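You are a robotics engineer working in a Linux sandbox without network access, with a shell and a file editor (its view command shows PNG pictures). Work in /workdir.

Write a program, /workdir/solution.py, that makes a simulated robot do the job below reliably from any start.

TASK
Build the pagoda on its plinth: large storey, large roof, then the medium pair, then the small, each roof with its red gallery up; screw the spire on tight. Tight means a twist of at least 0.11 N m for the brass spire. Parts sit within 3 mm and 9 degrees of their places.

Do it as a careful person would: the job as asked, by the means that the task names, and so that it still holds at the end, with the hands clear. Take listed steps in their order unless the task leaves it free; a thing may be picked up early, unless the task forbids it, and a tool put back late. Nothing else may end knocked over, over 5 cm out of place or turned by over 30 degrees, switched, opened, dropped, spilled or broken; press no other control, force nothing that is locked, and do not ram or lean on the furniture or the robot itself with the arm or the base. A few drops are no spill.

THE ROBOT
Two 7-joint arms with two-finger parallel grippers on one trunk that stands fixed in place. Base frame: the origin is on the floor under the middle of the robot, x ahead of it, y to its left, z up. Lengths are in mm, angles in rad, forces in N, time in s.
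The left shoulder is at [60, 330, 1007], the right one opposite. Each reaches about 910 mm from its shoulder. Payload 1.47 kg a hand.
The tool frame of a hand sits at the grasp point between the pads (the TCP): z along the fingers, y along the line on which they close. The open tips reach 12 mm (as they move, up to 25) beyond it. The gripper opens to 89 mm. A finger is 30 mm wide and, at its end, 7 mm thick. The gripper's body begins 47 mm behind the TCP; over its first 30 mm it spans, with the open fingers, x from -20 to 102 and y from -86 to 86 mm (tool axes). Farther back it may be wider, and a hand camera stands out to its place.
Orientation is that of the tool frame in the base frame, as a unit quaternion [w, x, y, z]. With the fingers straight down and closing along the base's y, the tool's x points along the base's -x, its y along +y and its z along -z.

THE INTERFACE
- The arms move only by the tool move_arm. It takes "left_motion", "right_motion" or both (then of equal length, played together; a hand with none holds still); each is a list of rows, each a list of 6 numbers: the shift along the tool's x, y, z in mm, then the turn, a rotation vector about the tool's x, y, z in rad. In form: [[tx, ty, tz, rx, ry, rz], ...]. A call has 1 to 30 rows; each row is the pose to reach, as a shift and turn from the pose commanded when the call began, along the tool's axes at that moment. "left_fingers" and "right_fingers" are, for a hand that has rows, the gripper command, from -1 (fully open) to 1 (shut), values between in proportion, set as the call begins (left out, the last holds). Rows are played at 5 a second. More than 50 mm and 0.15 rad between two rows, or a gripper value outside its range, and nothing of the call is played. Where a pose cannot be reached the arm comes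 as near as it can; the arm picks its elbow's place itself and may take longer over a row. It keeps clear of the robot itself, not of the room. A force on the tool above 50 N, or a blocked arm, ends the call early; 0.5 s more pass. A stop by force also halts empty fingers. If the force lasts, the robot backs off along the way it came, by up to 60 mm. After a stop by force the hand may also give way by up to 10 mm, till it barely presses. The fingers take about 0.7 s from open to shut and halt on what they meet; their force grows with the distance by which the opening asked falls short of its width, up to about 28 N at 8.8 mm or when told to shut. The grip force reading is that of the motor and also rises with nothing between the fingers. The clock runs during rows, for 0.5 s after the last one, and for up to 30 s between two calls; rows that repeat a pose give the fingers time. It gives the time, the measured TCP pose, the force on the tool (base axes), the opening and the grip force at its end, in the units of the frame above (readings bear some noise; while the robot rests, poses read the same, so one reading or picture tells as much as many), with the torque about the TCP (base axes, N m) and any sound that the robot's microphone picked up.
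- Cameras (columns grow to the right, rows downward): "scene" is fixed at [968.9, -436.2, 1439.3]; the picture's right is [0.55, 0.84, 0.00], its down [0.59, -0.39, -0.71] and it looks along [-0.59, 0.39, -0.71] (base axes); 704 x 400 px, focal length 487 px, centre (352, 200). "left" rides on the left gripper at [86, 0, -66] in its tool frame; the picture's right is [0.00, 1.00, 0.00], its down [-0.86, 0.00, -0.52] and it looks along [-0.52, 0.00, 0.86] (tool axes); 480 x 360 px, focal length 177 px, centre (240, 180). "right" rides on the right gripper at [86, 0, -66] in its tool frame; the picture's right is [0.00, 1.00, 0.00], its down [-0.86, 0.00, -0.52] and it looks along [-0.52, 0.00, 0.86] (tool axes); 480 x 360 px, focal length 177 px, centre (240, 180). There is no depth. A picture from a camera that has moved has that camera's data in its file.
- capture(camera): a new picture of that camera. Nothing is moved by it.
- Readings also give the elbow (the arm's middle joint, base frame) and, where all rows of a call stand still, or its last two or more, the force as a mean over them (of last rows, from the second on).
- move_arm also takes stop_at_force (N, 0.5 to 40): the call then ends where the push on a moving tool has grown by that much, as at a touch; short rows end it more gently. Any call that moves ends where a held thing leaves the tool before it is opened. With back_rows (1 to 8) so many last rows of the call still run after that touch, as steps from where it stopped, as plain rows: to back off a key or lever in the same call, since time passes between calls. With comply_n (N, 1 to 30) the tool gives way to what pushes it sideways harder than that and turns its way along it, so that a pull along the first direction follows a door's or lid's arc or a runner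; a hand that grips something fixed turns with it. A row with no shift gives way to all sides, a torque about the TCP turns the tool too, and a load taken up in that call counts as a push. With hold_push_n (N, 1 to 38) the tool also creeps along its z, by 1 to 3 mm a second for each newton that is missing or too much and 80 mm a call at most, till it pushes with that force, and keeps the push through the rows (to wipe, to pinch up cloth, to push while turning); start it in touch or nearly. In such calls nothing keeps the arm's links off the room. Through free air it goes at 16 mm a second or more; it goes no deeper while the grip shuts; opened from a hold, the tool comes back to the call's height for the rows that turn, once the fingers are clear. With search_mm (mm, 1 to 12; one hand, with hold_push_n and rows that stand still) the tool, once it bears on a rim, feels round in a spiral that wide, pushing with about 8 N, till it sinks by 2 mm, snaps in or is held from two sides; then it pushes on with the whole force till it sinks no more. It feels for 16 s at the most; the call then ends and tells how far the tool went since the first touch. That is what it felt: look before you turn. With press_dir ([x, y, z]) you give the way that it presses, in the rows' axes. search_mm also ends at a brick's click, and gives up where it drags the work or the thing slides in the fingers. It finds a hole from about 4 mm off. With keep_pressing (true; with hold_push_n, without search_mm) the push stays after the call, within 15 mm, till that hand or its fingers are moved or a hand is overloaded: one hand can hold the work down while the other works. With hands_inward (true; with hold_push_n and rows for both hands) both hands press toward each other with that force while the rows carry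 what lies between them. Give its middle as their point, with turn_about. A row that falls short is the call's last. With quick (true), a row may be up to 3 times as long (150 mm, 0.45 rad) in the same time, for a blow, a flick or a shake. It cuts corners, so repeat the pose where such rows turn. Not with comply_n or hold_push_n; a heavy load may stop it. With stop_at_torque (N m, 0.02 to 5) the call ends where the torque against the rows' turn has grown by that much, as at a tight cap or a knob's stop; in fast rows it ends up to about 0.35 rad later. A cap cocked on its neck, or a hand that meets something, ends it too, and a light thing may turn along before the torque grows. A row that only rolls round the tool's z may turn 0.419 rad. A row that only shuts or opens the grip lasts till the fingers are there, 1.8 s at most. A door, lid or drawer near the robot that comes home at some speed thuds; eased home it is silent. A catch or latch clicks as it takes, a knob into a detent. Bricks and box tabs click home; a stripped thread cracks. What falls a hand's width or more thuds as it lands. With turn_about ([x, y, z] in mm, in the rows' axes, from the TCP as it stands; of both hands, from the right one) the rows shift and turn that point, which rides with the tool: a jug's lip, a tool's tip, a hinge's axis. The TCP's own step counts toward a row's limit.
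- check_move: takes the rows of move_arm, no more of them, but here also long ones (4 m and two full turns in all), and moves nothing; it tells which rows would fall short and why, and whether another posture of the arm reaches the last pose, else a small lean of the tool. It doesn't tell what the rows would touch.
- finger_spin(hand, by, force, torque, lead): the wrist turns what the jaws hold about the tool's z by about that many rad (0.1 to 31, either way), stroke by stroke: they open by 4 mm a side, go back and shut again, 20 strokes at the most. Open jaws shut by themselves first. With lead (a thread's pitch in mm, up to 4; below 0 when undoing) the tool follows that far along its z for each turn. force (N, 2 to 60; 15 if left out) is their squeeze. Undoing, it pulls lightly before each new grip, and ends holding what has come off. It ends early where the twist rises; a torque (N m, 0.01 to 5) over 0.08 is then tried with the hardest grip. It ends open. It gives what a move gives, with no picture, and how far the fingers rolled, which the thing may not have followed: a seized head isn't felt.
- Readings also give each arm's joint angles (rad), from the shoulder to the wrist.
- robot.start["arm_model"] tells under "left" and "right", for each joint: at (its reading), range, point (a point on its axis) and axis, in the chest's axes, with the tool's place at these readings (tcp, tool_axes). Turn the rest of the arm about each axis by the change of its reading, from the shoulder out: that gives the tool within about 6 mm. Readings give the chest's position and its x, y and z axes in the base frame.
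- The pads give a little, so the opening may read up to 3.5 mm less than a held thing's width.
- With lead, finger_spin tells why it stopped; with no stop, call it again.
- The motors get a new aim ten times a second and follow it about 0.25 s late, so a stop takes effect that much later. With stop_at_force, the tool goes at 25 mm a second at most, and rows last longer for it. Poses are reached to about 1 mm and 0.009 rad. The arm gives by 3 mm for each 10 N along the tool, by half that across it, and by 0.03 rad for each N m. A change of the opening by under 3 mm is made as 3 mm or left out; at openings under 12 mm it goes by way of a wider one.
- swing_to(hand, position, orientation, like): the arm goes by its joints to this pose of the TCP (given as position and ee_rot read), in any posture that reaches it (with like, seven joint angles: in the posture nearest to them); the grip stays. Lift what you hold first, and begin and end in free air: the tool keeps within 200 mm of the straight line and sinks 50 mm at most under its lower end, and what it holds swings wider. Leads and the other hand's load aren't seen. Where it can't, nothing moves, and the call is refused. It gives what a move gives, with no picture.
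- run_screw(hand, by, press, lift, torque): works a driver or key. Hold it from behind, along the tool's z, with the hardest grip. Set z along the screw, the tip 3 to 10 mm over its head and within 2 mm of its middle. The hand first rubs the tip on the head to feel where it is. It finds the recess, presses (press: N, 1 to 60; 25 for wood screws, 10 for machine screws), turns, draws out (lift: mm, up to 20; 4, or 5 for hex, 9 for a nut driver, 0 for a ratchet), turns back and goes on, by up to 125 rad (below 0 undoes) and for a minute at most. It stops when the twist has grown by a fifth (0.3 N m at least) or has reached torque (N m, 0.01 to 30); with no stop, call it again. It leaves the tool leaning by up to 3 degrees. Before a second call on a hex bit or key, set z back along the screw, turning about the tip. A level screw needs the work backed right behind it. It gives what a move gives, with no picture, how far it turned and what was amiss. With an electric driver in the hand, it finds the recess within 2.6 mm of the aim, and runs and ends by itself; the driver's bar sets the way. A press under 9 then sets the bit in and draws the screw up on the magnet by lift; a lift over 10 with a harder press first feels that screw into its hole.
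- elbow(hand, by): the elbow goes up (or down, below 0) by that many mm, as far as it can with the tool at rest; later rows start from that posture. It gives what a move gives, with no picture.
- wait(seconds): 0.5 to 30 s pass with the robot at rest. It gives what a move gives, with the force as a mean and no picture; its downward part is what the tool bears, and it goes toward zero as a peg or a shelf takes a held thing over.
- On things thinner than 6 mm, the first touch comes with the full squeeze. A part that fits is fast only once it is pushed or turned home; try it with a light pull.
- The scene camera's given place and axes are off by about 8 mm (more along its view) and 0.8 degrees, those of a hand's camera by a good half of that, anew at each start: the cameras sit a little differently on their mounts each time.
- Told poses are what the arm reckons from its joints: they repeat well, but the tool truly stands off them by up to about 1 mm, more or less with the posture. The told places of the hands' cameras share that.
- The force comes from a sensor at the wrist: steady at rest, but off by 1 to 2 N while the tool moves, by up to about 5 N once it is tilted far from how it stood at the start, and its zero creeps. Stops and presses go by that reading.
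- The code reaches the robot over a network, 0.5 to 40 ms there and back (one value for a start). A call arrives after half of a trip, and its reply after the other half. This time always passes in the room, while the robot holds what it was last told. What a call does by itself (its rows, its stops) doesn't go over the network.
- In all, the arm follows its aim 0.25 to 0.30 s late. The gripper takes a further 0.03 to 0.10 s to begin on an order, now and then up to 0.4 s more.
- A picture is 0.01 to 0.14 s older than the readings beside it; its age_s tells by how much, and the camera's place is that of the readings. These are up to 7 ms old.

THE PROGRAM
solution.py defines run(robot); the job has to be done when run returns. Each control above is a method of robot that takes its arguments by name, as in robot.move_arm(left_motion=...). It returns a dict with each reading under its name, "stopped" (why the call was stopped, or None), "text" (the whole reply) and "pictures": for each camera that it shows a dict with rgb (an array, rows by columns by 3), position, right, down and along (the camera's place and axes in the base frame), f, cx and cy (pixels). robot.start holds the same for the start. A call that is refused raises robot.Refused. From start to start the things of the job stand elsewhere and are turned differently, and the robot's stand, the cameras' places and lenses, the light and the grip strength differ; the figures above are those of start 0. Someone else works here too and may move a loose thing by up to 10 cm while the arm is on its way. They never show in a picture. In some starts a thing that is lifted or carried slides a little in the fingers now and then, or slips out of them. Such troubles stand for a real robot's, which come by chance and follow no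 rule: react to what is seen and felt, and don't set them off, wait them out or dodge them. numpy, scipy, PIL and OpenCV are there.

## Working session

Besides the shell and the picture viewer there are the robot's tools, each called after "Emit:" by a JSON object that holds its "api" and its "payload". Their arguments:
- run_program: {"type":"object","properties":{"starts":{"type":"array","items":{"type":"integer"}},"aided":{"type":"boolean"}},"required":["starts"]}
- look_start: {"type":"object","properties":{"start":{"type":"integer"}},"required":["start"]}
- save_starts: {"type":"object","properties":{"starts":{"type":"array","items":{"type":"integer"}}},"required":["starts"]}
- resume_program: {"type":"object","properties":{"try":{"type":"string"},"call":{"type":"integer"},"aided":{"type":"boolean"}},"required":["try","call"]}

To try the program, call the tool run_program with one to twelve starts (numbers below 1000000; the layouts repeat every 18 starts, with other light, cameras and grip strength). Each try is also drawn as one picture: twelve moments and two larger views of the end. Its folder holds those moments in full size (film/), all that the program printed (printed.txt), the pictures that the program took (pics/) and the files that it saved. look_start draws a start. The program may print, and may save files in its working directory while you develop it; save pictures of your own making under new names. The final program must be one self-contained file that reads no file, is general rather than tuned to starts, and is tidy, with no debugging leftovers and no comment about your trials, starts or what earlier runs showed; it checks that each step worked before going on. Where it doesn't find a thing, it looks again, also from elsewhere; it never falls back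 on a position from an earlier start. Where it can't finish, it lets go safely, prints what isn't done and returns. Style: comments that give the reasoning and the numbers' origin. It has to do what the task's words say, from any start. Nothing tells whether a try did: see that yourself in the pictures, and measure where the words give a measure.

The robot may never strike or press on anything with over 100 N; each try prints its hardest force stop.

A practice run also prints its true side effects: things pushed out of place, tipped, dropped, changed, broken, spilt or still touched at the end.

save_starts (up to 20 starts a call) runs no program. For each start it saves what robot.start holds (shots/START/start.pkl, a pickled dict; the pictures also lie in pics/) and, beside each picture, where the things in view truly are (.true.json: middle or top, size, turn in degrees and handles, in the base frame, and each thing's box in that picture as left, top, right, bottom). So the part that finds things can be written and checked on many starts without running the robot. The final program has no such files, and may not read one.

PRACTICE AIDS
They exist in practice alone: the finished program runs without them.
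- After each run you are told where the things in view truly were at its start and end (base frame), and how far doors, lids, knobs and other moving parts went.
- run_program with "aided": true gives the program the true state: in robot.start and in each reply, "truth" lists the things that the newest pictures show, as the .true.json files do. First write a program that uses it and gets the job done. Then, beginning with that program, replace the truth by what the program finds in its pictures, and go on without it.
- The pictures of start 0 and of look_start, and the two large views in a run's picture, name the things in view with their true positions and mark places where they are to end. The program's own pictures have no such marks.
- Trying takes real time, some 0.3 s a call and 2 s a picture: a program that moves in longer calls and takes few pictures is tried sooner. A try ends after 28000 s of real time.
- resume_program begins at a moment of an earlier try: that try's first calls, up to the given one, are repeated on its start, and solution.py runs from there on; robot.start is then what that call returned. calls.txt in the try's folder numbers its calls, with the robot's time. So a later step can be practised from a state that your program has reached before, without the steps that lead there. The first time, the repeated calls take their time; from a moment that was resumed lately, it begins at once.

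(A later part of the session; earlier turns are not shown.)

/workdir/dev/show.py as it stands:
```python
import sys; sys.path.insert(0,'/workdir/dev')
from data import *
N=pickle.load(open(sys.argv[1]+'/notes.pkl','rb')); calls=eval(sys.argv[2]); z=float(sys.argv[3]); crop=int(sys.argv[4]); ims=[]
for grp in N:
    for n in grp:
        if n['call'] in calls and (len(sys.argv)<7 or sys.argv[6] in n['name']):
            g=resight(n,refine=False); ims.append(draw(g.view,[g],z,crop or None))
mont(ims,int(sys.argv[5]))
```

Emit:
{"api": "run_program", "payload": {"starts": [74,78,80,84,86,88,79,83,87,89,81,96]}}

```text
start 74: the program ran to its end; ended at 682 s after 389 calls; force stops 0; side effects: none; picture: runs/035_start74/film.png
truly, at the start (base frame, mm): pagoda plinth middle [607.0, -115.0, 853.0], turned -172.0 degrees; large pagoda storey middle [585.0, -329.0, 776.0], turned 70.0 degrees; large pagoda roof middle [608.0, 164.0, 772.0], turned -57.0 degrees; medium pagoda storey middle [651.0, 0.0, 774.0], turned 102.0 degrees; medium pagoda roof middle [636.0, -225.0, 772.0], turned -92.0 degrees; small pagoda storey middle [539.0, -248.0, 772.0], turned 5.0 degrees; small pagoda roof middle [495.0, -159.0, 772.0], turned -87.0 degrees; brass spire middle [491.0, 138.0, 769.0], turned 53.0 degrees
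truly, at the end (base frame, mm): pagoda plinth middle [607.0, -113.0, 853.0], turned -173.0 degrees; large pagoda roof middle [608.0, -113.0, 825.0], turned -83.0 degrees; medium pagoda storey middle [608.0, -113.0, 851.0], turned 97.0 degrees; medium pagoda roof middle [607.0, -113.0, 876.0], turned -173.0 degrees; small pagoda storey middle [607.0, -113.0, 900.0], turned 7.0 degrees; small pagoda roof middle [607.0, -113.0, 924.0], turned -82.0 degrees; brass spire middle [607.0, -113.0, 971.0], turned -76.0 degrees; fabric mist bottle middle [660.0, -604.0, 1191.0], turned -100.0 degrees
truly, parts that move: right bench drawer slides from 0 (shut) to 320 (open) mm: 0 at the start, 0 to 0 on the way, 0 at the end; disc player open catch slides from 0 (shut) to 6 (open) mm: -0 at the start, -0 to -0 on the way, -0 at the end; disc player play key slides from 0 (shut) to 2 (open) mm: -0 at the start, -0 to -0 on the way, -0 at the end; disc player skip key slides from 0 (shut) to 2 (open) mm: -0 at the start, -0 to -0 on the way, -0 at the end; eject key slides from 0 (shut) to 8 (open) mm: -0 at the start, -0 to -0 on the way, -0 at the end; radio rewind key slides from 0 (shut) to 2 (open) mm: -0 at the start, -0 to -0 on the way, -0 at the end; cassette tray slides from 0 (shut) to 86 (open) mm: 0.3 at the start, 0.3 to 0.3 on the way, 0.3 at the end; disc player lid turns from 0 (shut) to 100 (open) degrees: 0.1 at the start, 0.1 to 0.1 on the way, 0.1 at the end
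201  345 TROUBLE a move was stopped in row 7 (right hand): the held thing left the tool; the commanded pose is
223  391 TROUBLE a move was stopped in row 13 (right hand): the held thing left the tool; the commanded pose i
The spire has taken a twist of 0.28 N m.
The pagoda is built and its spire is tight.
calls 389 t 682.0 cpu 89 real 1007

start 78: the program ran to its end; ended at 711 s after 389 calls; force stops 0; side effects: none; picture: runs/035_start78/film.png
truly, at the start (base frame, mm): pagoda plinth middle [470.0, -55.0, 853.0], turned -90.0 degrees; large pagoda storey middle [428.0, -153.0, 776.0], turned 1.0 degrees; large pagoda roof middle [467.0, 96.0, 772.0], turned -106.0 degrees; medium pagoda storey middle [350.0, 144.0, 774.0], turned -72.0 degrees; medium pagoda roof middle [481.0, -259.0, 772.0], turned -61.0 degrees; small pagoda storey middle [340.0, 50.0, 772.0], turned -86.0 degrees; small pagoda roof middle [343.0, -83.0, 772.0], turned 7.0 degrees; brass spire middle [290.0, 179.0, 768.0], turned -106.0 degrees; new paperback middle [608.0, 42.0, 782.0], turned -97.0 degrees; paperback book middle [605.0, 40.0, 768.0], turned -84.0 degrees; recipe card middle [595.0, 210.0, 761.0], turned -86.0 degrees; cassette middle [590.0, -260.0, 764.0], turned -82.0 degrees; cassette middle [595.0, -130.0, 764.0], turned -100.0 degrees; recipe card middle [695.0, 225.0, 761.0], turned -93.0 degrees; rubber stamp middle [750.0, 110.0, 799.0], turned -90.0 degrees; right bench drawer middle [489.0, 35.0, 645.0], slid to 0.0 (shut 0.0, open 320.0)
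truly, at the end (base frame, mm): pagoda plinth middle [469.0, -55.0, 853.0], turned -92.0 degrees; large pagoda storey middle [469.0, -55.0, 798.0], turned -91.0 degrees; large pagoda roof middle [469.0, -55.0, 825.0], turned -91.0 degrees; medium pagoda roof middle [469.0, -55.0, 876.0], turned -1.0 degrees; small pagoda storey middle [469.0, -55.0, 900.0], turned -91.0 degrees; small pagoda roof middle [470.0, -56.0, 924.0], turned 89.0 degrees; brass spire middle [469.0, -55.0, 971.0], turned -171.0 degrees; cassette middle [590.0, -260.0, 764.0], turned -82.0 degrees; eject key middle [622.0, -484.0, 905.0], slid to -0.0 (shut 0.0, open 8.0); radio rewind key middle [648.0, -492.0, 970.0], slid to -0.0 (shut 0.0, open 2.0); cassette middle [595.0, -131.0, 764.0], turned -100.0 degrees
truly, parts that move: right bench drawer slides from 0 (shut) to 320 (open) mm: 0 at the start, 0 to 0 on the way, 0 at the end; disc player play key slides from 0 (shut) to 2 (open) mm: -0 at the start, -0 to -0 on the way, -0 at the end; disc player skip key slides from 0 (shut) to 2 (open) mm: -0 at the start, -0 to -0 on the way, -0 at the end; disc player open catch slides from 0 (shut) to 6 (open) mm: -0 at the start, -0 to -0 on the way, -0 at the end; eject key slides from 0 (shut) to 8 (open) mm: -0 at the start, -0 to -0 on the way, -0 at the end; radio rewind key slides from 0 (shut) to 2 (open) mm: -0 at the start, -0 to -0 on the way, -0 at the end; disc player lid turns from 0 (shut) to 100 (open) degrees: 0.1 at the start, 0.1 to 0.1 on the way, 0.1 at the end; radio play key slides from 0 (shut) to 2 (open) mm: -0 at the start, -0 to -0 on the way, -0 at the end
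 41   71 TROUBLE a move was stopped in row 5 (right hand): the arm was blocked (forearm on something outside);
136  247 TROUBLE a move was stopped in row 15 (right hand): the held thing left the tool; the commanded pose i
203  379 TROUBLE a move was stopped in row 15 (right hand): the held thing left the tool; the commanded pose i
The spire has taken a twist of 0.37 N m.
The pagoda is built and its spire is tight.
calls 389 t 711.0 cpu 129 real 1111

start 80: the program ran to its end; ended at 779 s after 596 calls; force stops 0; side effects: none; picture: runs/035_start80/film.png
truly, at the start (base frame, mm): pagoda plinth middle [567.0, -14.0, 853.0], turned -68.0 degrees; large pagoda storey middle [445.0, -134.0, 776.0], turned 82.0 degrees; large pagoda roof middle [556.0, 218.0, 772.0], turned 172.0 degrees; medium pagoda storey middle [442.0, 206.0, 774.0], turned 17.0 degrees; medium pagoda roof middle [580.0, -173.0, 772.0], turned -97.0 degrees; small pagoda storey middle [466.0, -210.0, 772.0], turned 149.0 degrees; small pagoda roof middle [437.0, -1.0, 772.0], turned -92.0 degrees; brass spire middle [459.0, 89.0, 769.0], turned -92.0 degrees
truly, at the end (base frame, mm): pagoda plinth middle [567.0, -15.0, 853.0], turned -70.0 degrees; large pagoda storey middle [568.0, -15.0, 798.0], turned -159.0 degrees; large pagoda roof middle [567.0, -15.0, 825.0], turned -158.0 degrees; medium pagoda storey middle [567.0, -15.0, 851.0], turned 22.0 degrees; medium pagoda roof middle [567.0, -15.0, 876.0], turned 112.0 degrees; small pagoda storey middle [567.0, -15.0, 900.0], turned 23.0 degrees; small pagoda roof middle [567.0, -15.0, 924.0], turned -67.0 degrees; brass spire middle [567.0, -15.0, 971.0], turned -134.0 degrees
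truly, parts that move: disc player play key slides from 0 (shut) to 2 (open) mm: -0 at the start, -0 to -0 on the way, -0 at the end; disc player skip key slides from 0 (shut) to 2 (open) mm: -0 at the start, -0 to -0 on the way, -0 at the end; disc player open catch slides from 0 (shut) to 6 (open) mm: -0 at the start, -0 to -0 on the way, -0 at the end; right bench drawer slides from 0 (shut) to 320 (open) mm: 0 at the start, 0 to 0 on the way, 0 at the end; eject key slides from 0 (shut) to 8 (open) mm: -0 at the start, -0 to -0 on the way, -0 at the end; disc player lid turns from 0 (shut) to 100 (open) degrees: 0.1 at the start, 0.1 to 0.1 on the way, 0.1 at the end; radio volume dial turns from 0 (shut) to 270 (open) degrees: 0 at the start, 0 to 0 on the way, 0 at the end; radio rewind key slides from 0 (shut) to 2 (open) mm: -0 at the start, -0 to -0 on the way, -0 at the end
The spire has taken a twist of 0.27 N m.
The pagoda is built and its spire is tight.
calls 596 t 779.3 cpu 63 real 1765

start 84: the program ran to its end; ended at 664 s after 390 calls; force stops 0; side effects: none; picture: runs/035_start84/film.png
truly, at the start (base frame, mm): pagoda plinth middle [577.0, 121.0, 853.0], turned 87.0 degrees; large pagoda storey middle [492.0, -132.0, 776.0], turned -98.0 degrees; large pagoda roof middle [560.0, 262.0, 772.0], turned -76.0 degrees; medium pagoda storey middle [432.0, 7.0, 774.0], turned 106.0 degrees; medium pagoda roof middle [531.0, -16.0, 772.0], turned 125.0 degrees; small pagoda storey middle [594.0, -120.0, 772.0], turned -54.0 degrees; small pagoda roof middle [484.0, 392.0, 772.0], turned -125.0 degrees; brass spire middle [442.0, 152.0, 769.0], turned -20.0 degrees; cassette middle [695.0, 20.0, 764.0], turned -100.0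 degrees; cassette middle [690.0, -110.0, 764.0], turned -82.0 degrees; recipe card middle [695.0, 360.0, 761.0], turned -86.0 degrees; new paperback middle [708.0, 192.0, 782.0], turned -97.0 degrees
truly, at the end (base frame, mm): pagoda plinth middle [578.0, 121.0, 853.0], turned 84.0 degrees; large pagoda storey middle [578.0, 121.0, 798.0], turned -5.0 degrees; large pagoda roof middle [578.0, 120.0, 825.0], turned -95.0 degrees; medium pagoda storey middle [578.0, 120.0, 851.0], turned 85.0 degrees; medium pagoda roof middle [578.0, 120.0, 876.0], turned 85.0 degrees; small pagoda storey middle [578.0, 121.0, 900.0], turned -2.0 degrees; small pagoda roof middle [578.0, 120.0, 924.0], turned -93.0 degrees; brass spire middle [578.0, 121.0, 971.0], turned 142.0 degrees
truly, parts that move: right bench drawer slides from 0 (shut) to 320 (open) mm: 0 at the start, 0 to 0 on the way, 0 at the end; disc player play key slides from 0 (shut) to 2 (open) mm: -0 at the start, -0 to -0 on the way, -0 at the end; disc player skip key slides from 0 (shut) to 2 (open) mm: -0 at the start, -0 to -0 on the way, -0 at the end; disc player open catch slides from 0 (shut) to 6 (open) mm: -0 at the start, -0 to -0 on the way, -0 at the end; eject key slides from 0 (shut) to 8 (open) mm: -0 at the start, -0 to -0 on the way, -0 at the end; radio volume dial turns from 0 (shut) to 270 (open) degrees: 0 at the start, 0 to 0 on the way, 0 at the end; radio rewind key slides from 0 (shut) to 2 (open) mm: -0 at the start, -0 to -0 on the way, -0 at the end; radio play key slides from 0 (shut) to 2 (open) mm: -0 at the start, -0 to -0 on the way, -0 at the end
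  6   13 ASTRAY [ 0.12 -0.02 -0.1   1.75  0.09  1.42  1.88] [-0.18 -0.02  0.19  1.75  0.09  1.42  1.87]
 81  140 ASTRAY [ 1.09 -0.02 -0.62  1.88 -0.41  1.21 -0.44] [ 0.78 -0.01 -0.31  1.88 -0.4   1.21 -0.45]
101  171 TROUBLE the medium storey has slid in the fingers
The spire has taken a twist of 0.28 N m.
The pagoda is built and its spire is tight.
calls 390 t 663.8 cpu 94 real 1122

start 86: the program ran to its end; ended at 190 s after 100 calls; force stops 0; side effects: none; picture: runs/035_start86/film.png
truly, at the start (base frame, mm): pagoda plinth middle [623.0, 217.0, 853.0], turned -90.0 degrees; large pagoda storey middle [501.0, 182.0, 776.0], turned 2.0 degrees; large pagoda roof middle [614.0, 376.0, 772.0], turned 173.0 degrees; medium pagoda storey middle [526.0, 261.0, 774.0], turned 145.0 degrees; medium pagoda roof middle [617.0, -38.0, 772.0], turned -114.0 degrees; small pagoda storey middle [569.0, 109.0, 772.0], turned 18.0 degrees; small pagoda roof middle [577.0, -143.0, 772.0], turned -86.0 degrees; brass spire middle [444.0, 306.0, 769.0], turned -32.0 degrees; cassette middle [740.0, -110.0, 764.0], turned -82.0 degrees; cassette middle [745.0, 20.0, 764.0], turned -100.0 degrees; eject key middle [771.0, -334.0, 905.0], slid to -0.0 (shut 0.0, open 8.0); radio volume dial middle [808.0, -335.0, 1027.0], turned to 0.0 degrees (shut 0.0, open 270.0); radio rewind key middle [798.0, -342.0, 970.0], slid to -0.0 (shut 0.0, open 2.0)
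truly, at the end (base frame, mm): pagoda plinth middle [623.0, 217.0, 853.0], turned -90.0 degrees; large pagoda storey middle [501.0, 182.0, 776.0], turned 2.0 degrees; large pagoda roof middle [614.0, 376.0, 772.0], turned 173.0 degrees; medium pagoda storey middle [526.0, 261.0, 774.0], turned 145.0 degrees; medium pagoda roof middle [617.0, -38.0, 772.0], turned -114.0 degrees; small pagoda storey middle [569.0, 109.0, 772.0], turned 18.0 degrees; small pagoda roof middle [577.0, -143.0, 772.0], turned -86.0 degrees; brass spire middle [444.0, 306.0, 769.0], turned -32.0 degrees
truly, parts that move: eject key slides from 0 (shut) to 8 (open) mm: -0 at the start, -0 to -0 on the way, -0 at the end; radio volume dial turns from 0 (shut) to 270 (open) degrees: 0 at the start, 0 to 0 on the way, 0 at the end; radio rewind key slides from 0 (shut) to 2 (open) mm: -0 at the start, -0 to -0 on the way, -0 at the end; disc player play key slides from 0 (shut) to 2 (open) mm: -0 at the start, -0 to -0 on the way, -0 at the end; disc player open catch slides from 0 (shut) to 6 (open) mm: -0 at the start, -0 to -0 on the way, -0 at the end; disc player skip key slides from 0 (shut) to 2 (open) mm: -0 at the start, -0 to -0 on the way, -0 at the end; right bench drawer slides from 0 (shut) to 320 (open) mm: 0 at the start, 0 to 0 on the way, 0 at the end
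 20   31 TROUBLE no arm has a clear way
 36   66 TROUBLE no arm has a clear way
 52   97 TROUBLE no arm has a clear way
 68  127 TROUBLE no arm has a clear way
 83  157 TROUBLE no arm has a clear way
 99  189 TROUBLE no arm has a clear way
Not done, as no arm has a clear way. Still to be fitted: large storey, large roof, medium storey, medium roof, small storey, small roof, spire
calls 100 t 190.3 cpu 63 real 246

start 88: the program ran to its end; ended at 583 s after 349 calls; force stops 0; side effects: none; picture: runs/035_start88/film.png
truly, at the start (base frame, mm): pagoda plinth middle [559.0, 119.0, 853.0], turned -85.0 degrees; large pagoda storey middle [445.0, -2.0, 776.0], turned 31.0 degrees; large pagoda roof middle [517.0, 237.0, 772.0], turned -2.0 degrees; medium pagoda storey middle [586.0, 402.0, 774.0], turned -164.0 degrees; medium pagoda roof middle [535.0, -107.0, 772.0], turned -81.0 degrees; small pagoda storey middle [438.0, -128.0, 772.0], turned -90.0 degrees; small pagoda roof middle [448.0, 107.0, 772.0], turned -41.0 degrees; brass spire middle [592.0, -1.0, 769.0], turned -176.0 degrees; eject key middle [721.0, -334.0, 905.0], slid to -0.0 (shut 0.0, open 8.0); cassette middle [690.0, -110.0, 764.0], turned -82.0 degrees; cassette middle [695.0, 20.0, 764.0], turned -100.0 degrees; cassette middle [780.0, -105.0, 764.0], turned -95.0 degrees; cassette tray middle [790.0, -376.0, 920.0], slid to 0.3 (shut 0.0, open 86.0); radio power key middle [832.0, -342.0, 970.0], slid to -0.0 (shut 0.0, open 2.0); radio cassette player middle [790.0, -414.0, 990.0], turned -90.0 degrees
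truly, at the end (base frame, mm): pagoda plinth middle [560.0, 120.0, 853.0], turned -86.0 degrees; large pagoda roof middle [560.0, 120.0, 825.0], turned 5.0 degrees; medium pagoda roof middle [560.0, 119.0, 876.0], turned -86.0 degrees; small pagoda storey middle [560.0, 119.0, 900.0], turned -85.0 degrees; small pagoda roof middle [560.0, 119.0, 924.0], turned -174.0 degrees; brass spire middle [560.0, 120.0, 971.0], turned 127.0 degrees
truly, parts that move: eject key slides from 0 (shut) to 8 (open) mm: -0 at the start, -0 to -0 on the way, -0 at the end; cassette tray slides from 0 (shut) to 86 (open) mm: 0.3 at the start, 0.3 to 0.3 on the way, 0.3 at the end; radio power key slides from 0 (shut) to 2 (open) mm: -0 at the start, -0 to -0 on the way, -0 at the end; disc player open catch slides from 0 (shut) to 6 (open) mm: -0 at the start, -0 to -0 on the way, -0 at the end; disc player play key slides from 0 (shut) to 2 (open) mm: -0 at the start, -0 to -0 on the way, -0 at the end; disc player skip key slides from 0 (shut) to 2 (open) mm: -0 at the start, -0 to -0 on the way, -0 at the end; right bench drawer slides from 0 (shut) to 320 (open) mm: 0 at the start, 0 to 0 on the way, 0 at the end; disc player lid turns from 0 (shut) to 100 (open) degrees: 0.1 at the start, 0.1 to 0.1 on the way, 0.1 at the end
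The spire has taken a twist of 0.30 N m.
The pagoda is built and its spire is tight.
calls 349 t 582.7 cpu 58 real 1003

start 79: the program ran to its end; ended at 599 s after 346 calls; force stops 0; side effects: none; picture: runs/035_start79/film.png
truly, at the start (base frame, mm): pagoda plinth middle [574.0, -100.0, 853.0], turned -72.0 degrees; large pagoda storey middle [439.0, -145.0, 776.0], turned 83.0 degrees; large pagoda roof middle [539.0, 225.0, 772.0], turned 29.0 degrees; medium pagoda storey middle [597.0, 108.0, 774.0], turned 59.0 degrees; medium pagoda roof middle [571.0, -272.0, 772.0], turned 17.0 degrees; small pagoda storey middle [461.0, -224.0, 772.0], turned 129.0 degrees; small pagoda roof middle [450.0, 0.0, 772.0], turned -85.0 degrees; brass spire middle [525.0, 72.0, 769.0], turned 174.0 degrees; recipe card middle [695.0, 210.0, 761.0], turned -86.0 degrees; cassette middle [690.0, -260.0, 764.0], turned -82.0 degrees; new paperback middle [708.0, 42.0, 782.0], turned -97.0 degrees; cassette middle [695.0, -130.0, 764.0], turned -100.0 degrees; paperback book middle [705.0, 40.0, 768.0], turned -84.0 degrees
truly, at the end (base frame, mm): pagoda plinth middle [574.0, -101.0, 853.0], turned -73.0 degrees; large pagoda roof middle [574.0, -100.0, 825.0], turned 17.0 degrees; medium pagoda storey middle [574.0, -101.0, 851.0], turned 107.0 degrees; medium pagoda roof middle [574.0, -101.0, 876.0], turned 17.0 degrees; small pagoda storey middle [574.0, -101.0, 900.0], turned 111.0 degrees; small pagoda roof middle [575.0, -101.0, 924.0], turned -73.0 degrees; brass spire middle [574.0, -101.0, 971.0], turned -144.0 degrees; fabric mist bottle middle [610.0, -554.0, 1191.0], turned -100.0 degrees
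truly, parts that move: right bench drawer slides from 0 (shut) to 320 (open) mm: 0 at the start, 0 to 0 on the way, 0 at the end; disc player open catch slides from 0 (shut) to 6 (open) mm: -0 at the start, -0 to -0 on the way, -0 at the end; disc player play key slides from 0 (shut) to 2 (open) mm: -0 at the start, -0 to -0 on the way, -0 at the end; disc player skip key slides from 0 (shut) to 2 (open) mm: -0 at the start, -0 to -0 on the way, -0 at the end; disc player lid turns from 0 (shut) to 100 (open) degrees: 0.1 at the start, 0.1 to 0.1 on the way, 0.1 at the end; eject key slides from 0 (shut) to 8 (open) mm: -0 at the start, -0 to -0 on the way, -0 at the end; radio play key slides from 0 (shut) to 2 (open) mm: -0 at the start, -0 to -0 on the way, -0 at the end; radio volume dial turns from 0 (shut) to 270 (open) degrees: 0 at the start, 0 to 0 on the way, 0 at the end
 61   98 TROUBLE the large roof is not where it should be
The spire has taken a twist of 0.31 N m.
The pagoda is built and its spire is tight.
calls 346 t 598.6 cpu 76 real 1007

start 83: the program ran to its end; ended at 367 s after 176 calls; force stops 0; side effects: none; picture: runs/035_start83/film.png
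truly, at the start (base frame, mm): pagoda plinth middle [640.0, 62.0, 853.0], turned 84.0 degrees; large pagoda storey middle [567.0, -54.0, 776.0], turned -7.0 degrees; large pagoda roof middle [608.0, 185.0, 772.0], turned 100.0 degrees; medium pagoda storey middle [538.0, 296.0, 774.0], turned -6.0 degrees; medium pagoda roof middle [659.0, -61.0, 772.0], turned -102.0 degrees; small pagoda storey middle [533.0, -143.0, 772.0], turned -154.0 degrees; small pagoda roof middle [529.0, 47.0, 772.0], turned -30.0 degrees; brass spire middle [504.0, 210.0, 769.0], turned 174.0 degrees
truly, at the end (base frame, mm): 
truly, parts that move: right bench drawer slides from 0 (shut) to 320 (open) mm: 0 at the start, 0 to 0 on the way, 0 at the end; disc player open catch slides from 0 (shut) to 6 (open) mm: -0 at the start, -0 to -0 on the way, -0 at the end; eject key slides from 0 (shut) to 8 (open) mm: -0 at the start, -0 to -0 on the way, -0 at the end; radio rewind key slides from 0 (shut) to 2 (open) mm: -0 at the start, -0 to -0 on the way, -0 at the end; disc player play key slides from 0 (shut) to 2 (open) mm: -0 at the start, -0 to -0 on the way, -0 at the end; disc player skip key slides from 0 (shut) to 2 (open) mm: -0 at the start, -0 to -0 on the way, -0 at the end; radio volume dial turns from 0 (shut) to 270 (open) degrees: 0 at the start, 0 to 0 on the way, 0 at the end; disc player lid turns from 0 (shut) to 100 (open) degrees: 0.1 at the start, 0.1 to 0.1 on the way, 0.1 at the end
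 89  154 TROUBLE a move was stopped in row 14 (left hand): the held thing left the tool; the commanded pose is
103  178 RELAY
105  184 TROUBLE no arm has a clear way
121  222 RELAY
124  229 TROUBLE no arm has a clear way
140  266 RELAY
143  275 TROUBLE no arm has a clear way
156  310 RELAY
158  317 TROUBLE no arm has a clear way
172  350 RELAY
175  360 TROUBLE no arm has a clear way
Not done, as no arm has a clear way. Still to be fitted: medium storey, medium roof, small storey, small roof, spire
calls 176 t 367.1 cpu 129 real 507

start 87: the program ran to its end; ended at 596 s after 343 calls; force stops 0; side effects: none; picture: runs/035_start87/film.png
truly, at the start (base frame, mm): pagoda plinth middle [535.0, 64.0, 853.0], turned -96.0 degrees; large pagoda storey middle [563.0, -168.0, 776.0], turned 51.0 degrees; large pagoda roof middle [561.0, 227.0, 772.0], turned -58.0 degrees; medium pagoda storey middle [436.0, -35.0, 774.0], turned 10.0 degrees; medium pagoda roof middle [530.0, -50.0, 772.0], turned -96.0 degrees; small pagoda storey middle [452.0, -190.0, 772.0], turned 175.0 degrees; small pagoda roof middle [425.0, 137.0, 772.0], turned -178.0 degrees; brass spire middle [403.0, 363.0, 769.0], turned 128.0 degrees; new paperback middle [708.0, 142.0, 782.0], turned -97.0 degrees; recipe card middle [695.0, 310.0, 761.0], turned -86.0 degrees; paperback book middle [705.0, 140.0, 768.0], turned -84.0 degrees
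truly, at the end (base frame, mm): pagoda plinth middle [536.0, 65.0, 853.0], turned -98.0 degrees; large pagoda roof middle [536.0, 66.0, 825.0], turned -98.0 degrees; medium pagoda storey middle [536.0, 66.0, 851.0], turned -8.0 degrees; medium pagoda roof middle [536.0, 66.0, 876.0], turned -98.0 degrees; small pagoda storey middle [536.0, 65.0, 900.0], turned 173.0 degrees; small pagoda roof middle [536.0, 65.0, 924.0], turned 173.0 degrees; brass spire middle [536.0, 65.0, 971.0], turned 149.0 degrees; fabric mist bottle middle [610.0, -454.0, 1191.0], turned -100.0 degrees
truly, parts that move: disc player play key slides from 0 (shut) to 2 (open) mm: -0 at the start, -0 to -0 on the way, -0 at the end; disc player skip key slides from 0 (shut) to 2 (open) mm: -0 at the start, -0 to -0 on the way, -0 at the end; disc player open catch slides from 0 (shut) to 6 (open) mm: -0 at the start, -0 to -0 on the way, -0 at the end; right bench drawer slides from 0 (shut) to 320 (open) mm: 0 at the start, 0 to 0 on the way, 0 at the end; eject key slides from 0 (shut) to 8 (open) mm: -0 at the start, -0 to -0 on the way, -0 at the end; radio rewind key slides from 0 (shut) to 2 (open) mm: -0 at the start, -0 to -0 on the way, -0 at the end; radio volume dial turns from 0 (shut) to 270 (open) degrees: 0 at the start, 0 to 0 on the way, 0 at the end
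The spire has taken a twist of 0.37 N m.
The pagoda is built and its spire is tight.
calls 343 t 595.6 cpu 73 real 928

start 89: the program ran to its end; ended at 587 s after 343 calls; force stops 0; side effects: none; picture: runs/035_start89/film.png
truly, at the start (base frame, mm): pagoda plinth middle [580.0, 23.0, 853.0], turned -88.0 degrees; large pagoda storey middle [578.0, -184.0, 776.0], turned 0.0 degrees; large pagoda roof middle [580.0, 170.0, 772.0], turned -89.0 degrees; medium pagoda storey middle [547.0, 348.0, 774.0], turned -170.0 degrees; medium pagoda roof middle [559.0, -92.0, 772.0], turned -91.0 degrees; small pagoda storey middle [465.0, -168.0, 772.0], turned -54.0 degrees; small pagoda roof middle [464.0, -74.0, 772.0], turned 81.0 degrees; brass spire middle [451.0, 101.0, 769.0], turned 72.0 degrees; cassette middle [690.0, -160.0, 764.0], turned -82.0 degrees; cassette middle [695.0, -30.0, 764.0], turned -100.0 degrees; new paperback middle [708.0, 142.0, 782.0], turned -97.0 degrees; paperback book middle [705.0, 140.0, 768.0], turned -84.0 degrees; recipe card middle [695.0, 310.0, 761.0], turned -86.0 degrees; cassette middle [780.0, -155.0, 764.0], turned -95.0 degrees
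truly, at the end (base frame, mm): pagoda plinth middle [579.0, 23.0, 853.0], turned -88.0 degrees; large pagoda roof middle [579.0, 23.0, 825.0], turned -87.0 degrees; medium pagoda roof middle [579.0, 23.0, 876.0], turned -88.0 degrees; small pagoda storey middle [579.0, 23.0, 900.0], turned -88.0 degrees; small pagoda roof middle [579.0, 23.0, 924.0], turned 93.0 degrees; brass spire middle [579.0, 23.0, 971.0], turned -99.0 degrees
truly, parts that move: disc player play key slides from 0 (shut) to 2 (open) mm: -0 at the start, -0 to -0 on the way, -0 at the end; disc player skip key slides from 0 (shut) to 2 (open) mm: -0 at the start, -0 to -0 on the way, -0 at the end; disc player open catch slides from 0 (shut) to 6 (open) mm: -0 at the start, -0 to -0 on the way, -0 at the end; right bench drawer slides from 0 (shut) to 320 (open) mm: 0 at the start, 0 to 0 on the way, 0 at the end; disc player lid turns from 0 (shut) to 100 (open) degrees: 0.1 at the start, 0.1 to 0.1 on the way, 0.1 at the end; eject key slides from 0 (shut) to 8 (open) mm: -0 at the start, -0 to -0 on the way, -0 at the end; cassette tray slides from 0 (shut) to 86 (open) mm: 0.3 at the start, 0.3 to 0.3 on the way, 0.3 at the end; radio play key slides from 0 (shut) to 2 (open) mm: -0 at the start, -0 to -0 on the way, -0 at the end
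The spire has taken a twist of 0.39 N m.
The pagoda is built and its spire is tight.
calls 343 t 586.6 cpu 54 real 902

start 81: the program ran to its end; ended at 705 s after 395 calls; force stops 0; side effects: none; picture: runs/035_start81/film.png
truly, at the start (base frame, mm): pagoda plinth middle [662.0, -100.0, 853.0], turned -118.0 degrees; large pagoda storey middle [552.0, -163.0, 776.0], turned -90.0 degrees; large pagoda roof middle [647.0, 50.0, 772.0], turned -72.0 degrees; medium pagoda storey middle [543.0, 76.0, 774.0], turned 148.0 degrees; medium pagoda roof middle [686.0, -222.0, 772.0], turned 4.0 degrees; small pagoda storey middle [571.0, -275.0, 772.0], turned -42.0 degrees; small pagoda roof middle [543.0, -83.0, 772.0], turned -165.0 degrees; brass spire middle [541.0, 202.0, 769.0], turned -40.0 degrees
truly, at the end (base frame, mm): pagoda plinth middle [662.0, -99.0, 853.0], turned -119.0 degrees; large pagoda roof middle [661.0, -99.0, 825.0], turned -119.0 degrees; medium pagoda roof middle [661.0, -99.0, 876.0], turned 61.0 degrees; small pagoda roof middle [662.0, -98.0, 924.0], turned -118.0 degrees; brass spire middle [662.0, -99.0, 971.0], turned 161.0 degrees
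truly, parts that move: radio volume dial turns from 0 (shut) to 270 (open) degrees: 0 at the start, 0 to 0 on the way, 0 at the end; right bench drawer slides from 0 (shut) to 320 (open) mm: 0 at the start, 0 to 0 on the way, 0 at the end; disc player open catch slides from 0 (shut) to 6 (open) mm: -0 at the start, -0 to -0 on the way, -0 at the end; disc player play key slides from 0 (shut) to 2 (open) mm: -0 at the start, -0 to -0 on the way, -0 at the end; disc player skip key slides from 0 (shut) to 2 (open) mm: -0 at the start, -0 to -0 on the way, -0 at the end; eject key slides from 0 (shut) to 8 (open) mm: -0 at the start, -0 to -0 on the way, -0 at the end; radio rewind key slides from 0 (shut) to 2 (open) mm: -0 at the start, -0 to -0 on the way, -0 at the end; disc player lid turns from 0 (shut) to 100 (open) degrees: 0.1 at the start, 0.1 to 0.1 on the way, 0.1 at the end
 63  101 TROUBLE a move was stopped in row 5 (right hand): the held thing left the tool; the commanded pose is
 85  142 TROUBLE a move was stopped in row 12 (right hand): the held thing left the tool; the commanded pose i
205  362 TROUBLE a move was stopped in row 3 (right hand): the held thing left the tool; the commanded pose is
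279  497 ASTRAY [ 0.78  0.01 -0.55  2.33 -1.81  1.17 -0.65] [ 0.48  0.01 -0.25  2.33 -1.8   1.18 -0.65]
The spire has taken a twist of 0.32 N m.
The pagoda is built and its spire is tight.
calls 395 t 704.7 cpu 103 real 1045

start 96: the program ran to its end; ended at 580 s after 345 calls; force stops 0; side effects: none; picture: runs/035_start96/film.png
truly, at the start (base frame, mm): pagoda plinth middle [470.0, -55.0, 853.0], turned -90.0 degrees; large pagoda storey middle [428.0, -153.0, 776.0], turned 1.0 degrees; large pagoda roof middle [467.0, 96.0, 772.0], turned -106.0 degrees; medium pagoda storey middle [350.0, 144.0, 774.0], turned -72.0 degrees; medium pagoda roof middle [481.0, -259.0, 772.0], turned -61.0 degrees; small pagoda storey middle [340.0, 50.0, 772.0], turned -86.0 degrees; small pagoda roof middle [343.0, -83.0, 772.0], turned 7.0 degrees; brass spire middle [290.0, 179.0, 768.0], turned -106.0 degrees; fabric mist bottle middle [510.0, -554.0, 1191.0], turned -100.0 degrees; new paperback middle [608.0, 42.0, 782.0], turned -97.0 degrees; paperback book middle [605.0, 40.0, 768.0], turned -84.0 degrees; radio rewind key middle [648.0, -492.0, 970.0], slid to -0.0 (shut 0.0, open 2.0); cassette middle [590.0, -260.0, 764.0], turned -82.0 degrees; eject key middle [622.0, -484.0, 905.0], slid to -0.0 (shut 0.0, open 8.0); recipe card middle [595.0, 210.0, 761.0], turned -86.0 degrees; cassette middle [595.0, -130.0, 764.0], turned -100.0 degrees
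truly, at the end (base frame, mm): pagoda plinth middle [469.0, -53.0, 853.0], turned -89.0 degrees; large pagoda storey middle [469.0, -54.0, 798.0], turned 2.0 degrees; large pagoda roof middle [469.0, -53.0, 825.0], turned -89.0 degrees; medium pagoda roof middle [469.0, -54.0, 876.0], turned 1.0 degrees; small pagoda storey middle [469.0, -54.0, 900.0], turned -179.0 degrees; small pagoda roof middle [469.0, -54.0, 924.0], turned 1.0 degrees; brass spire middle [469.0, -53.0, 971.0], turned -156.0 degrees; fabric mist bottle middle [510.0, -554.0, 1191.0], turned -100.0 degrees; cassette middle [590.0, -260.0, 764.0], turned -82.0 degrees; eject key middle [622.0, -484.0, 905.0], slid to -0.0 (shut 0.0, open 8.0); radio rewind key middle [648.0, -492.0, 970.0], slid to -0.0 (shut 0.0, open 2.0); cassette middle [595.0, -130.0, 764.0], turned -100.0 degrees
truly, parts that move: radio rewind key slides from 0 (shut) to 2 (open) mm: -0 at the start, -0 to -0 on the way, -0 at the end; eject key slides from 0 (shut) to 8 (open) mm: -0 at the start, -0 to -0 on the way, -0 at the end; right bench drawer slides from 0 (shut) to 320 (open) mm: 0 at the start, 0 to 0 on the way, 0 at the end; disc player skip key slides from 0 (shut) to 2 (open) mm: -0 at the start, -0 to -0 on the way, -0 at the end; disc player open catch slides from 0 (shut) to 6 (open) mm: -0 at the start, -0 to -0 on the way, -0 at the end; disc player play key slides from 0 (shut) to 2 (open) mm: -0 at the start, -0 to -0 on the way, -0 at the end; disc player lid turns from 0 (shut) to 100 (open) degrees: 0.1 at the start, 0.1 to 0.1 on the way, 0.1 at the end; cassette tray slides from 0 (shut) to 86 (open) mm: 0.3 at the start, 0.3 to 0.3 on the way, 0.3 at the end
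 33   56 TROUBLE the large storey is not where it should be
 95  161 ASTRAY [ 1.49  0.04 -0.65  2.03  0.68  0.88  1.72] [ 1.05  0.04 -0.2   2.02  0.66  0.88  1.74]
The spire has taken a twist of 0.29 N m.
The pagoda is built and its spire is tight.
calls 345 t 580.1 cpu 74 real 905
```

```bash
cd /workdir; echo 78; grep -n "corner\|plan\|blocked\|give up" runs/035_start78/log.txt | head -16 | cut -c1-250; echo 83; sed -n '/left the tool/,$p' runs/035_start83/log.txt | head -14 | cut -c1-250; echo 80; sed -n '/STEADY/,$p' runs/035_start80/log.txt | grep -v "grip\|push\|>" | cut -c1-220 | tail -32
```

```text
78
1:  3    0 corner [ 279. -339.]
4:  4   11   plan right 5 2.44 [ 0.49 -0.79 -0.09  2.37 -0.06  1.56 -2.02] 0.0
5:  5   13   plan left 25 0.38 [ 1.06  0.16 -0.32  1.68  0.05  1.31  0.56] 0.0
8: 14   25 corner [ 282. -330.]
9: 14   25   plan left 5 0.13 [ 0.19 -0.97 -0.5   2.34 -0.41  1.69  2.63] 0.0
10: 17   33   plan right 35 0.27 [ 0.45 -0.09  0.12  1.95  0.01  1.27 -0.83] 0.0
13: 26   43 corner [ 279. -327.]
16: 26   43   plan right 54 1.77 [0.21 0.27 0.13 1.59 0.15 1.83 0.34] 0.0
20: 36   63      > move_arm the right forearm leant on something, up to 54 N | hardest press of base, trunk or arm so far: 54 N | stops so far: 1 | stopped in row 5 (right hand): the arm was blocked (forearm on something outside); the commanded pose 
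21: 36   63   give up 52.0 98 44
27: 41   71 TROUBLE a move was stopped in row 5 (right hand): the arm was blocked (forearm on something outside); the commanded pose is now the measured one
30: 43   76   plan right 15 0.33 [ 0.85  0.19 -0.28  1.63  0.05  1.33  2.31] 0.0
41: 52   86   plan right 55 1.65 [ 0.7   0.3  -0.44  1.58  0.26  1.86  0.23] 0.0
73: 76  143   plan right 0 1.77 [ 1.14  0.24 -0.14  1.74 -0.6   1.08 -1.58] 0.0
104:100  183   plan right 33 2.24 [ 1.59  0.05 -0.75  2.02  0.69  0.89  1.72] 0.0
135:124  222   plan right 73 1.28 [ 0.83 -0.24 -0.35  2.23 -0.66  1.21 -1.34] 0.39
83
 88  152      > move_arm stopped in row 14 (left hand): the held thing left the tool; the commanded pose is now the measured one
 88  152   give up 0.0 106 201
 89  154 TROUBLE a move was stopped in row 14 (left hand): the held thing left the tool; the commanded pose is now the measured one
 91  156   plan left 26 0.84 [ 0.56  0.14 -0.08  1.69  0.01  1.31  0.3 ] 0.0
100  165   saw plinth [0.76 0.78 0.74 0.65] res [0.23 0.24 0.2  0.35] moved [-0.5  0.5 -0. ] [-0.   0.2 -0.3]
100  165   on post? medium storey 0.71/0.8 [-2.  1. -5.] Y 0.28/0.9 [ 2.  4. -6.] n 0.50/0.9 [-6.  3. -5.] n 0.20/1.0 [ 9. -1. 15.] n
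100  165   find medium storey [0.96 0.49](array([712., 136.]), np.float64(1.0)) medium roof [1.73 0.32](array([659., -61.]), np.float64(1.0)) small storey [1.83 0.48](array([ 532., -144.]), np.float64(1.0)) small roof [2.52 0.99](array([529.,  47.]),
100  165   poor medium storey [np.float64(0.66), 0.0, np.float64(0.73), np.float64(0.65)]
100  165   saw medium storey [0.66 0.73 0.65] res [0.42 0.23 0.24] moved [-0.4 -0.   0.1] [ 0.7 -1.1  0.6]
100  165   fallen True [712. 136. 774.] [89. 90.  1.] [31.06 30.7  30.63 30.52  9.03  7.77  6.15  3.73  1.62  0.6  -0.18 -3.21]
100  165   plan left 5 0.33 [-0.05 -0.88 -0.39  2.36 -0.29  1.62  2.48] 0.0
103  178 RELAY
104  178   spots [[582.0, 177.0], [651.0, 189.0], [579.0, 249.0]]
104  178   plan left 5 0.04 [-0.09 -0.86 -0.36  2.36 -0.27  1.61  2.45] 0.0
80
214  371   STEADY 68.1 [-0.6  1.9 -0.6]
225  385   stroke 1.99 [ 1.88  2.53 -0.01 -0.01] False
229  393   stroke 3.56 [ 0.71 -0.56 -0.2  -0.  ] False
234  402   stroke 1.99 [ 1.97  2.42 -0.01  0.02] False
239  410   stroke 3.58 [ 0.72 -0.57  0.1  -0.01] False
244  419   stroke 2.01 [0.58 0.7  0.1  0.  ] False
248  426   stroke 3.57 [ 0.49 -0.64 -0.2  -0.02] False
253  436   stroke 2.01 [ 0.64  0.49  0.2  -0.  ] False
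257  443   stroke 3.58 [ 0.7 -1.  -0.1  0. ] False
262  452   stroke 2.01 [ 0.93  0.49  0.1  -0.01] False
266  460   stroke 3.58 [ 0.63 -0.65 -0.1  -0.01] False
271  469   stroke 1.38 [ 0.12  0.69 -0.    0.  ] False
275  476   stroke 2.95 [ 0.89 -0.15  0.1  -0.01] False
280  485   stroke 2.01 [ 0.85  0.13 -0.2   0.02] False
284  493   stroke 3.58 [ 0.13 -0.57 -0.2  -0.03] False
289  503   stroke 2.01 [ 0.57  0.28  0.1  -0.01] False
293  510   stroke 3.57 [ 0.06 -0.64 -0.2   0.03] False
298  520   stroke 2.0 [ 0.21  0.63 -0.41  0.03] False
302  530   stroke 3.58 [ 0.28 -0.57 -0.1   0.13] False
307  540   stroke 1.06 [ 0.68 -0.04 -0.1   0.03] True
341  566   tighten 24.7 [ 0.    0.24  0.22  0.19  0.16  0.16  0.14  0.11  0.09  0.07  0.05  0.03 -0.01 -0.02  0.11  0.24  0.26  0.24  0.22  0.19  0.17  0.15  0.13  0.1   0.09  0.06  0.03  0.03 -0.02 -0.03  0.13] 
376  594   tighten 24.7 [ 0.    0.25  0.23  0.21  0.2   0.15  0.16  0.1   0.08  0.11  0.08  0.05  0.03 -0.01 -0.04  0.1   0.27  0.24  0.23  0.19  0.18  0.17  0.15  0.13  0.11  0.08  0.06  0.04  0.01 -0.02 -0.02] 
413  624   tighten 24.7 [ 0.    0.27  0.21  0.18  0.2   0.17  0.15  0.13  0.11  0.08  0.07  0.04 -0.01 -0.02 -0.01  0.14  0.27  0.26  0.2   0.2   0.19  0.15  0.15  0.12  0.11  0.07  0.06  0.04  0.02 -0.05  0.  ] 
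450  653   tighten 24.7 [ 0.    0.26  0.21  0.19  0.18  0.14  0.12  0.12  0.09  0.08  0.03  0.03 -0.01 -0.03  0.04  0.18  0.24  0.23  0.21  0.19  0.17  0.15  0.11  0.09  0.09  0.06  0.04  0.02 -0.04 -0.03  0.09] 
486  682   tighten 24.7 [ 0.    0.26  0.21  0.21  0.2   0.17  0.15  0.13  0.09  0.08  0.07  0.01  0.   -0.01 -0.02  0.15  0.29  0.24  0.19  0.21  0.17  0.16  0.14  0.13  0.1   0.1   0.07  0.03  0.02 -0.02 -0.05] 
523  711   tighten 24.7 [ 0.    0.27  0.21  0.21  0.16  0.15  0.15  0.13  0.11  0.08  0.07  0.04  0.02 -0.02  0.03  0.19  0.24  0.26  0.22  0.19  0.17  0.15  0.12  0.1   0.09  0.07  0.06  0.02 -0.   -0.02  0.04] 
560  740   tighten 24.7 [ 0.    0.24  0.2   0.19  0.18  0.15  0.12  0.13  0.1   0.05  0.05  0.02  0.02 -0.03  0.07  0.24  0.27  0.22  0.2   0.18  0.17  0.15  0.12  0.12  0.1   0.06  0.04  0.02 -0.02 -0.03  0.09] 
582  758   tighten 24.7 [ 0.    0.27  0.23  0.22  0.18  0.18  0.15  0.12  0.1   0.09  0.07  0.04  0.02 -0.02 -0.04  0.17  0.27] 
586  764   plan left 2 0.16 [-0.02 -0.89 -0.4   2.35 -0.31  1.63 -0.65] 0.81
593  774   saw plinth [0.64] res [0.17] moved [ 0.7 -0.4  0.6] [ 0.1  0.1 -0.7]
593  774   on post? spire 0.68/1.0 [-0. -0.  1.] Y 0.65/1.0 [-1.  1. -1.] Y
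593  774   plan right 3 0.12 [ 0.01 -0.9  -0.42  2.35 -0.32  1.64  0.42] 0.66
```

```bash
cd /workdir && python3 dev/show.py runs/035_start83 "[100,101,99]" 3 420 4 "medium storey"
```

```text
(no output)
```

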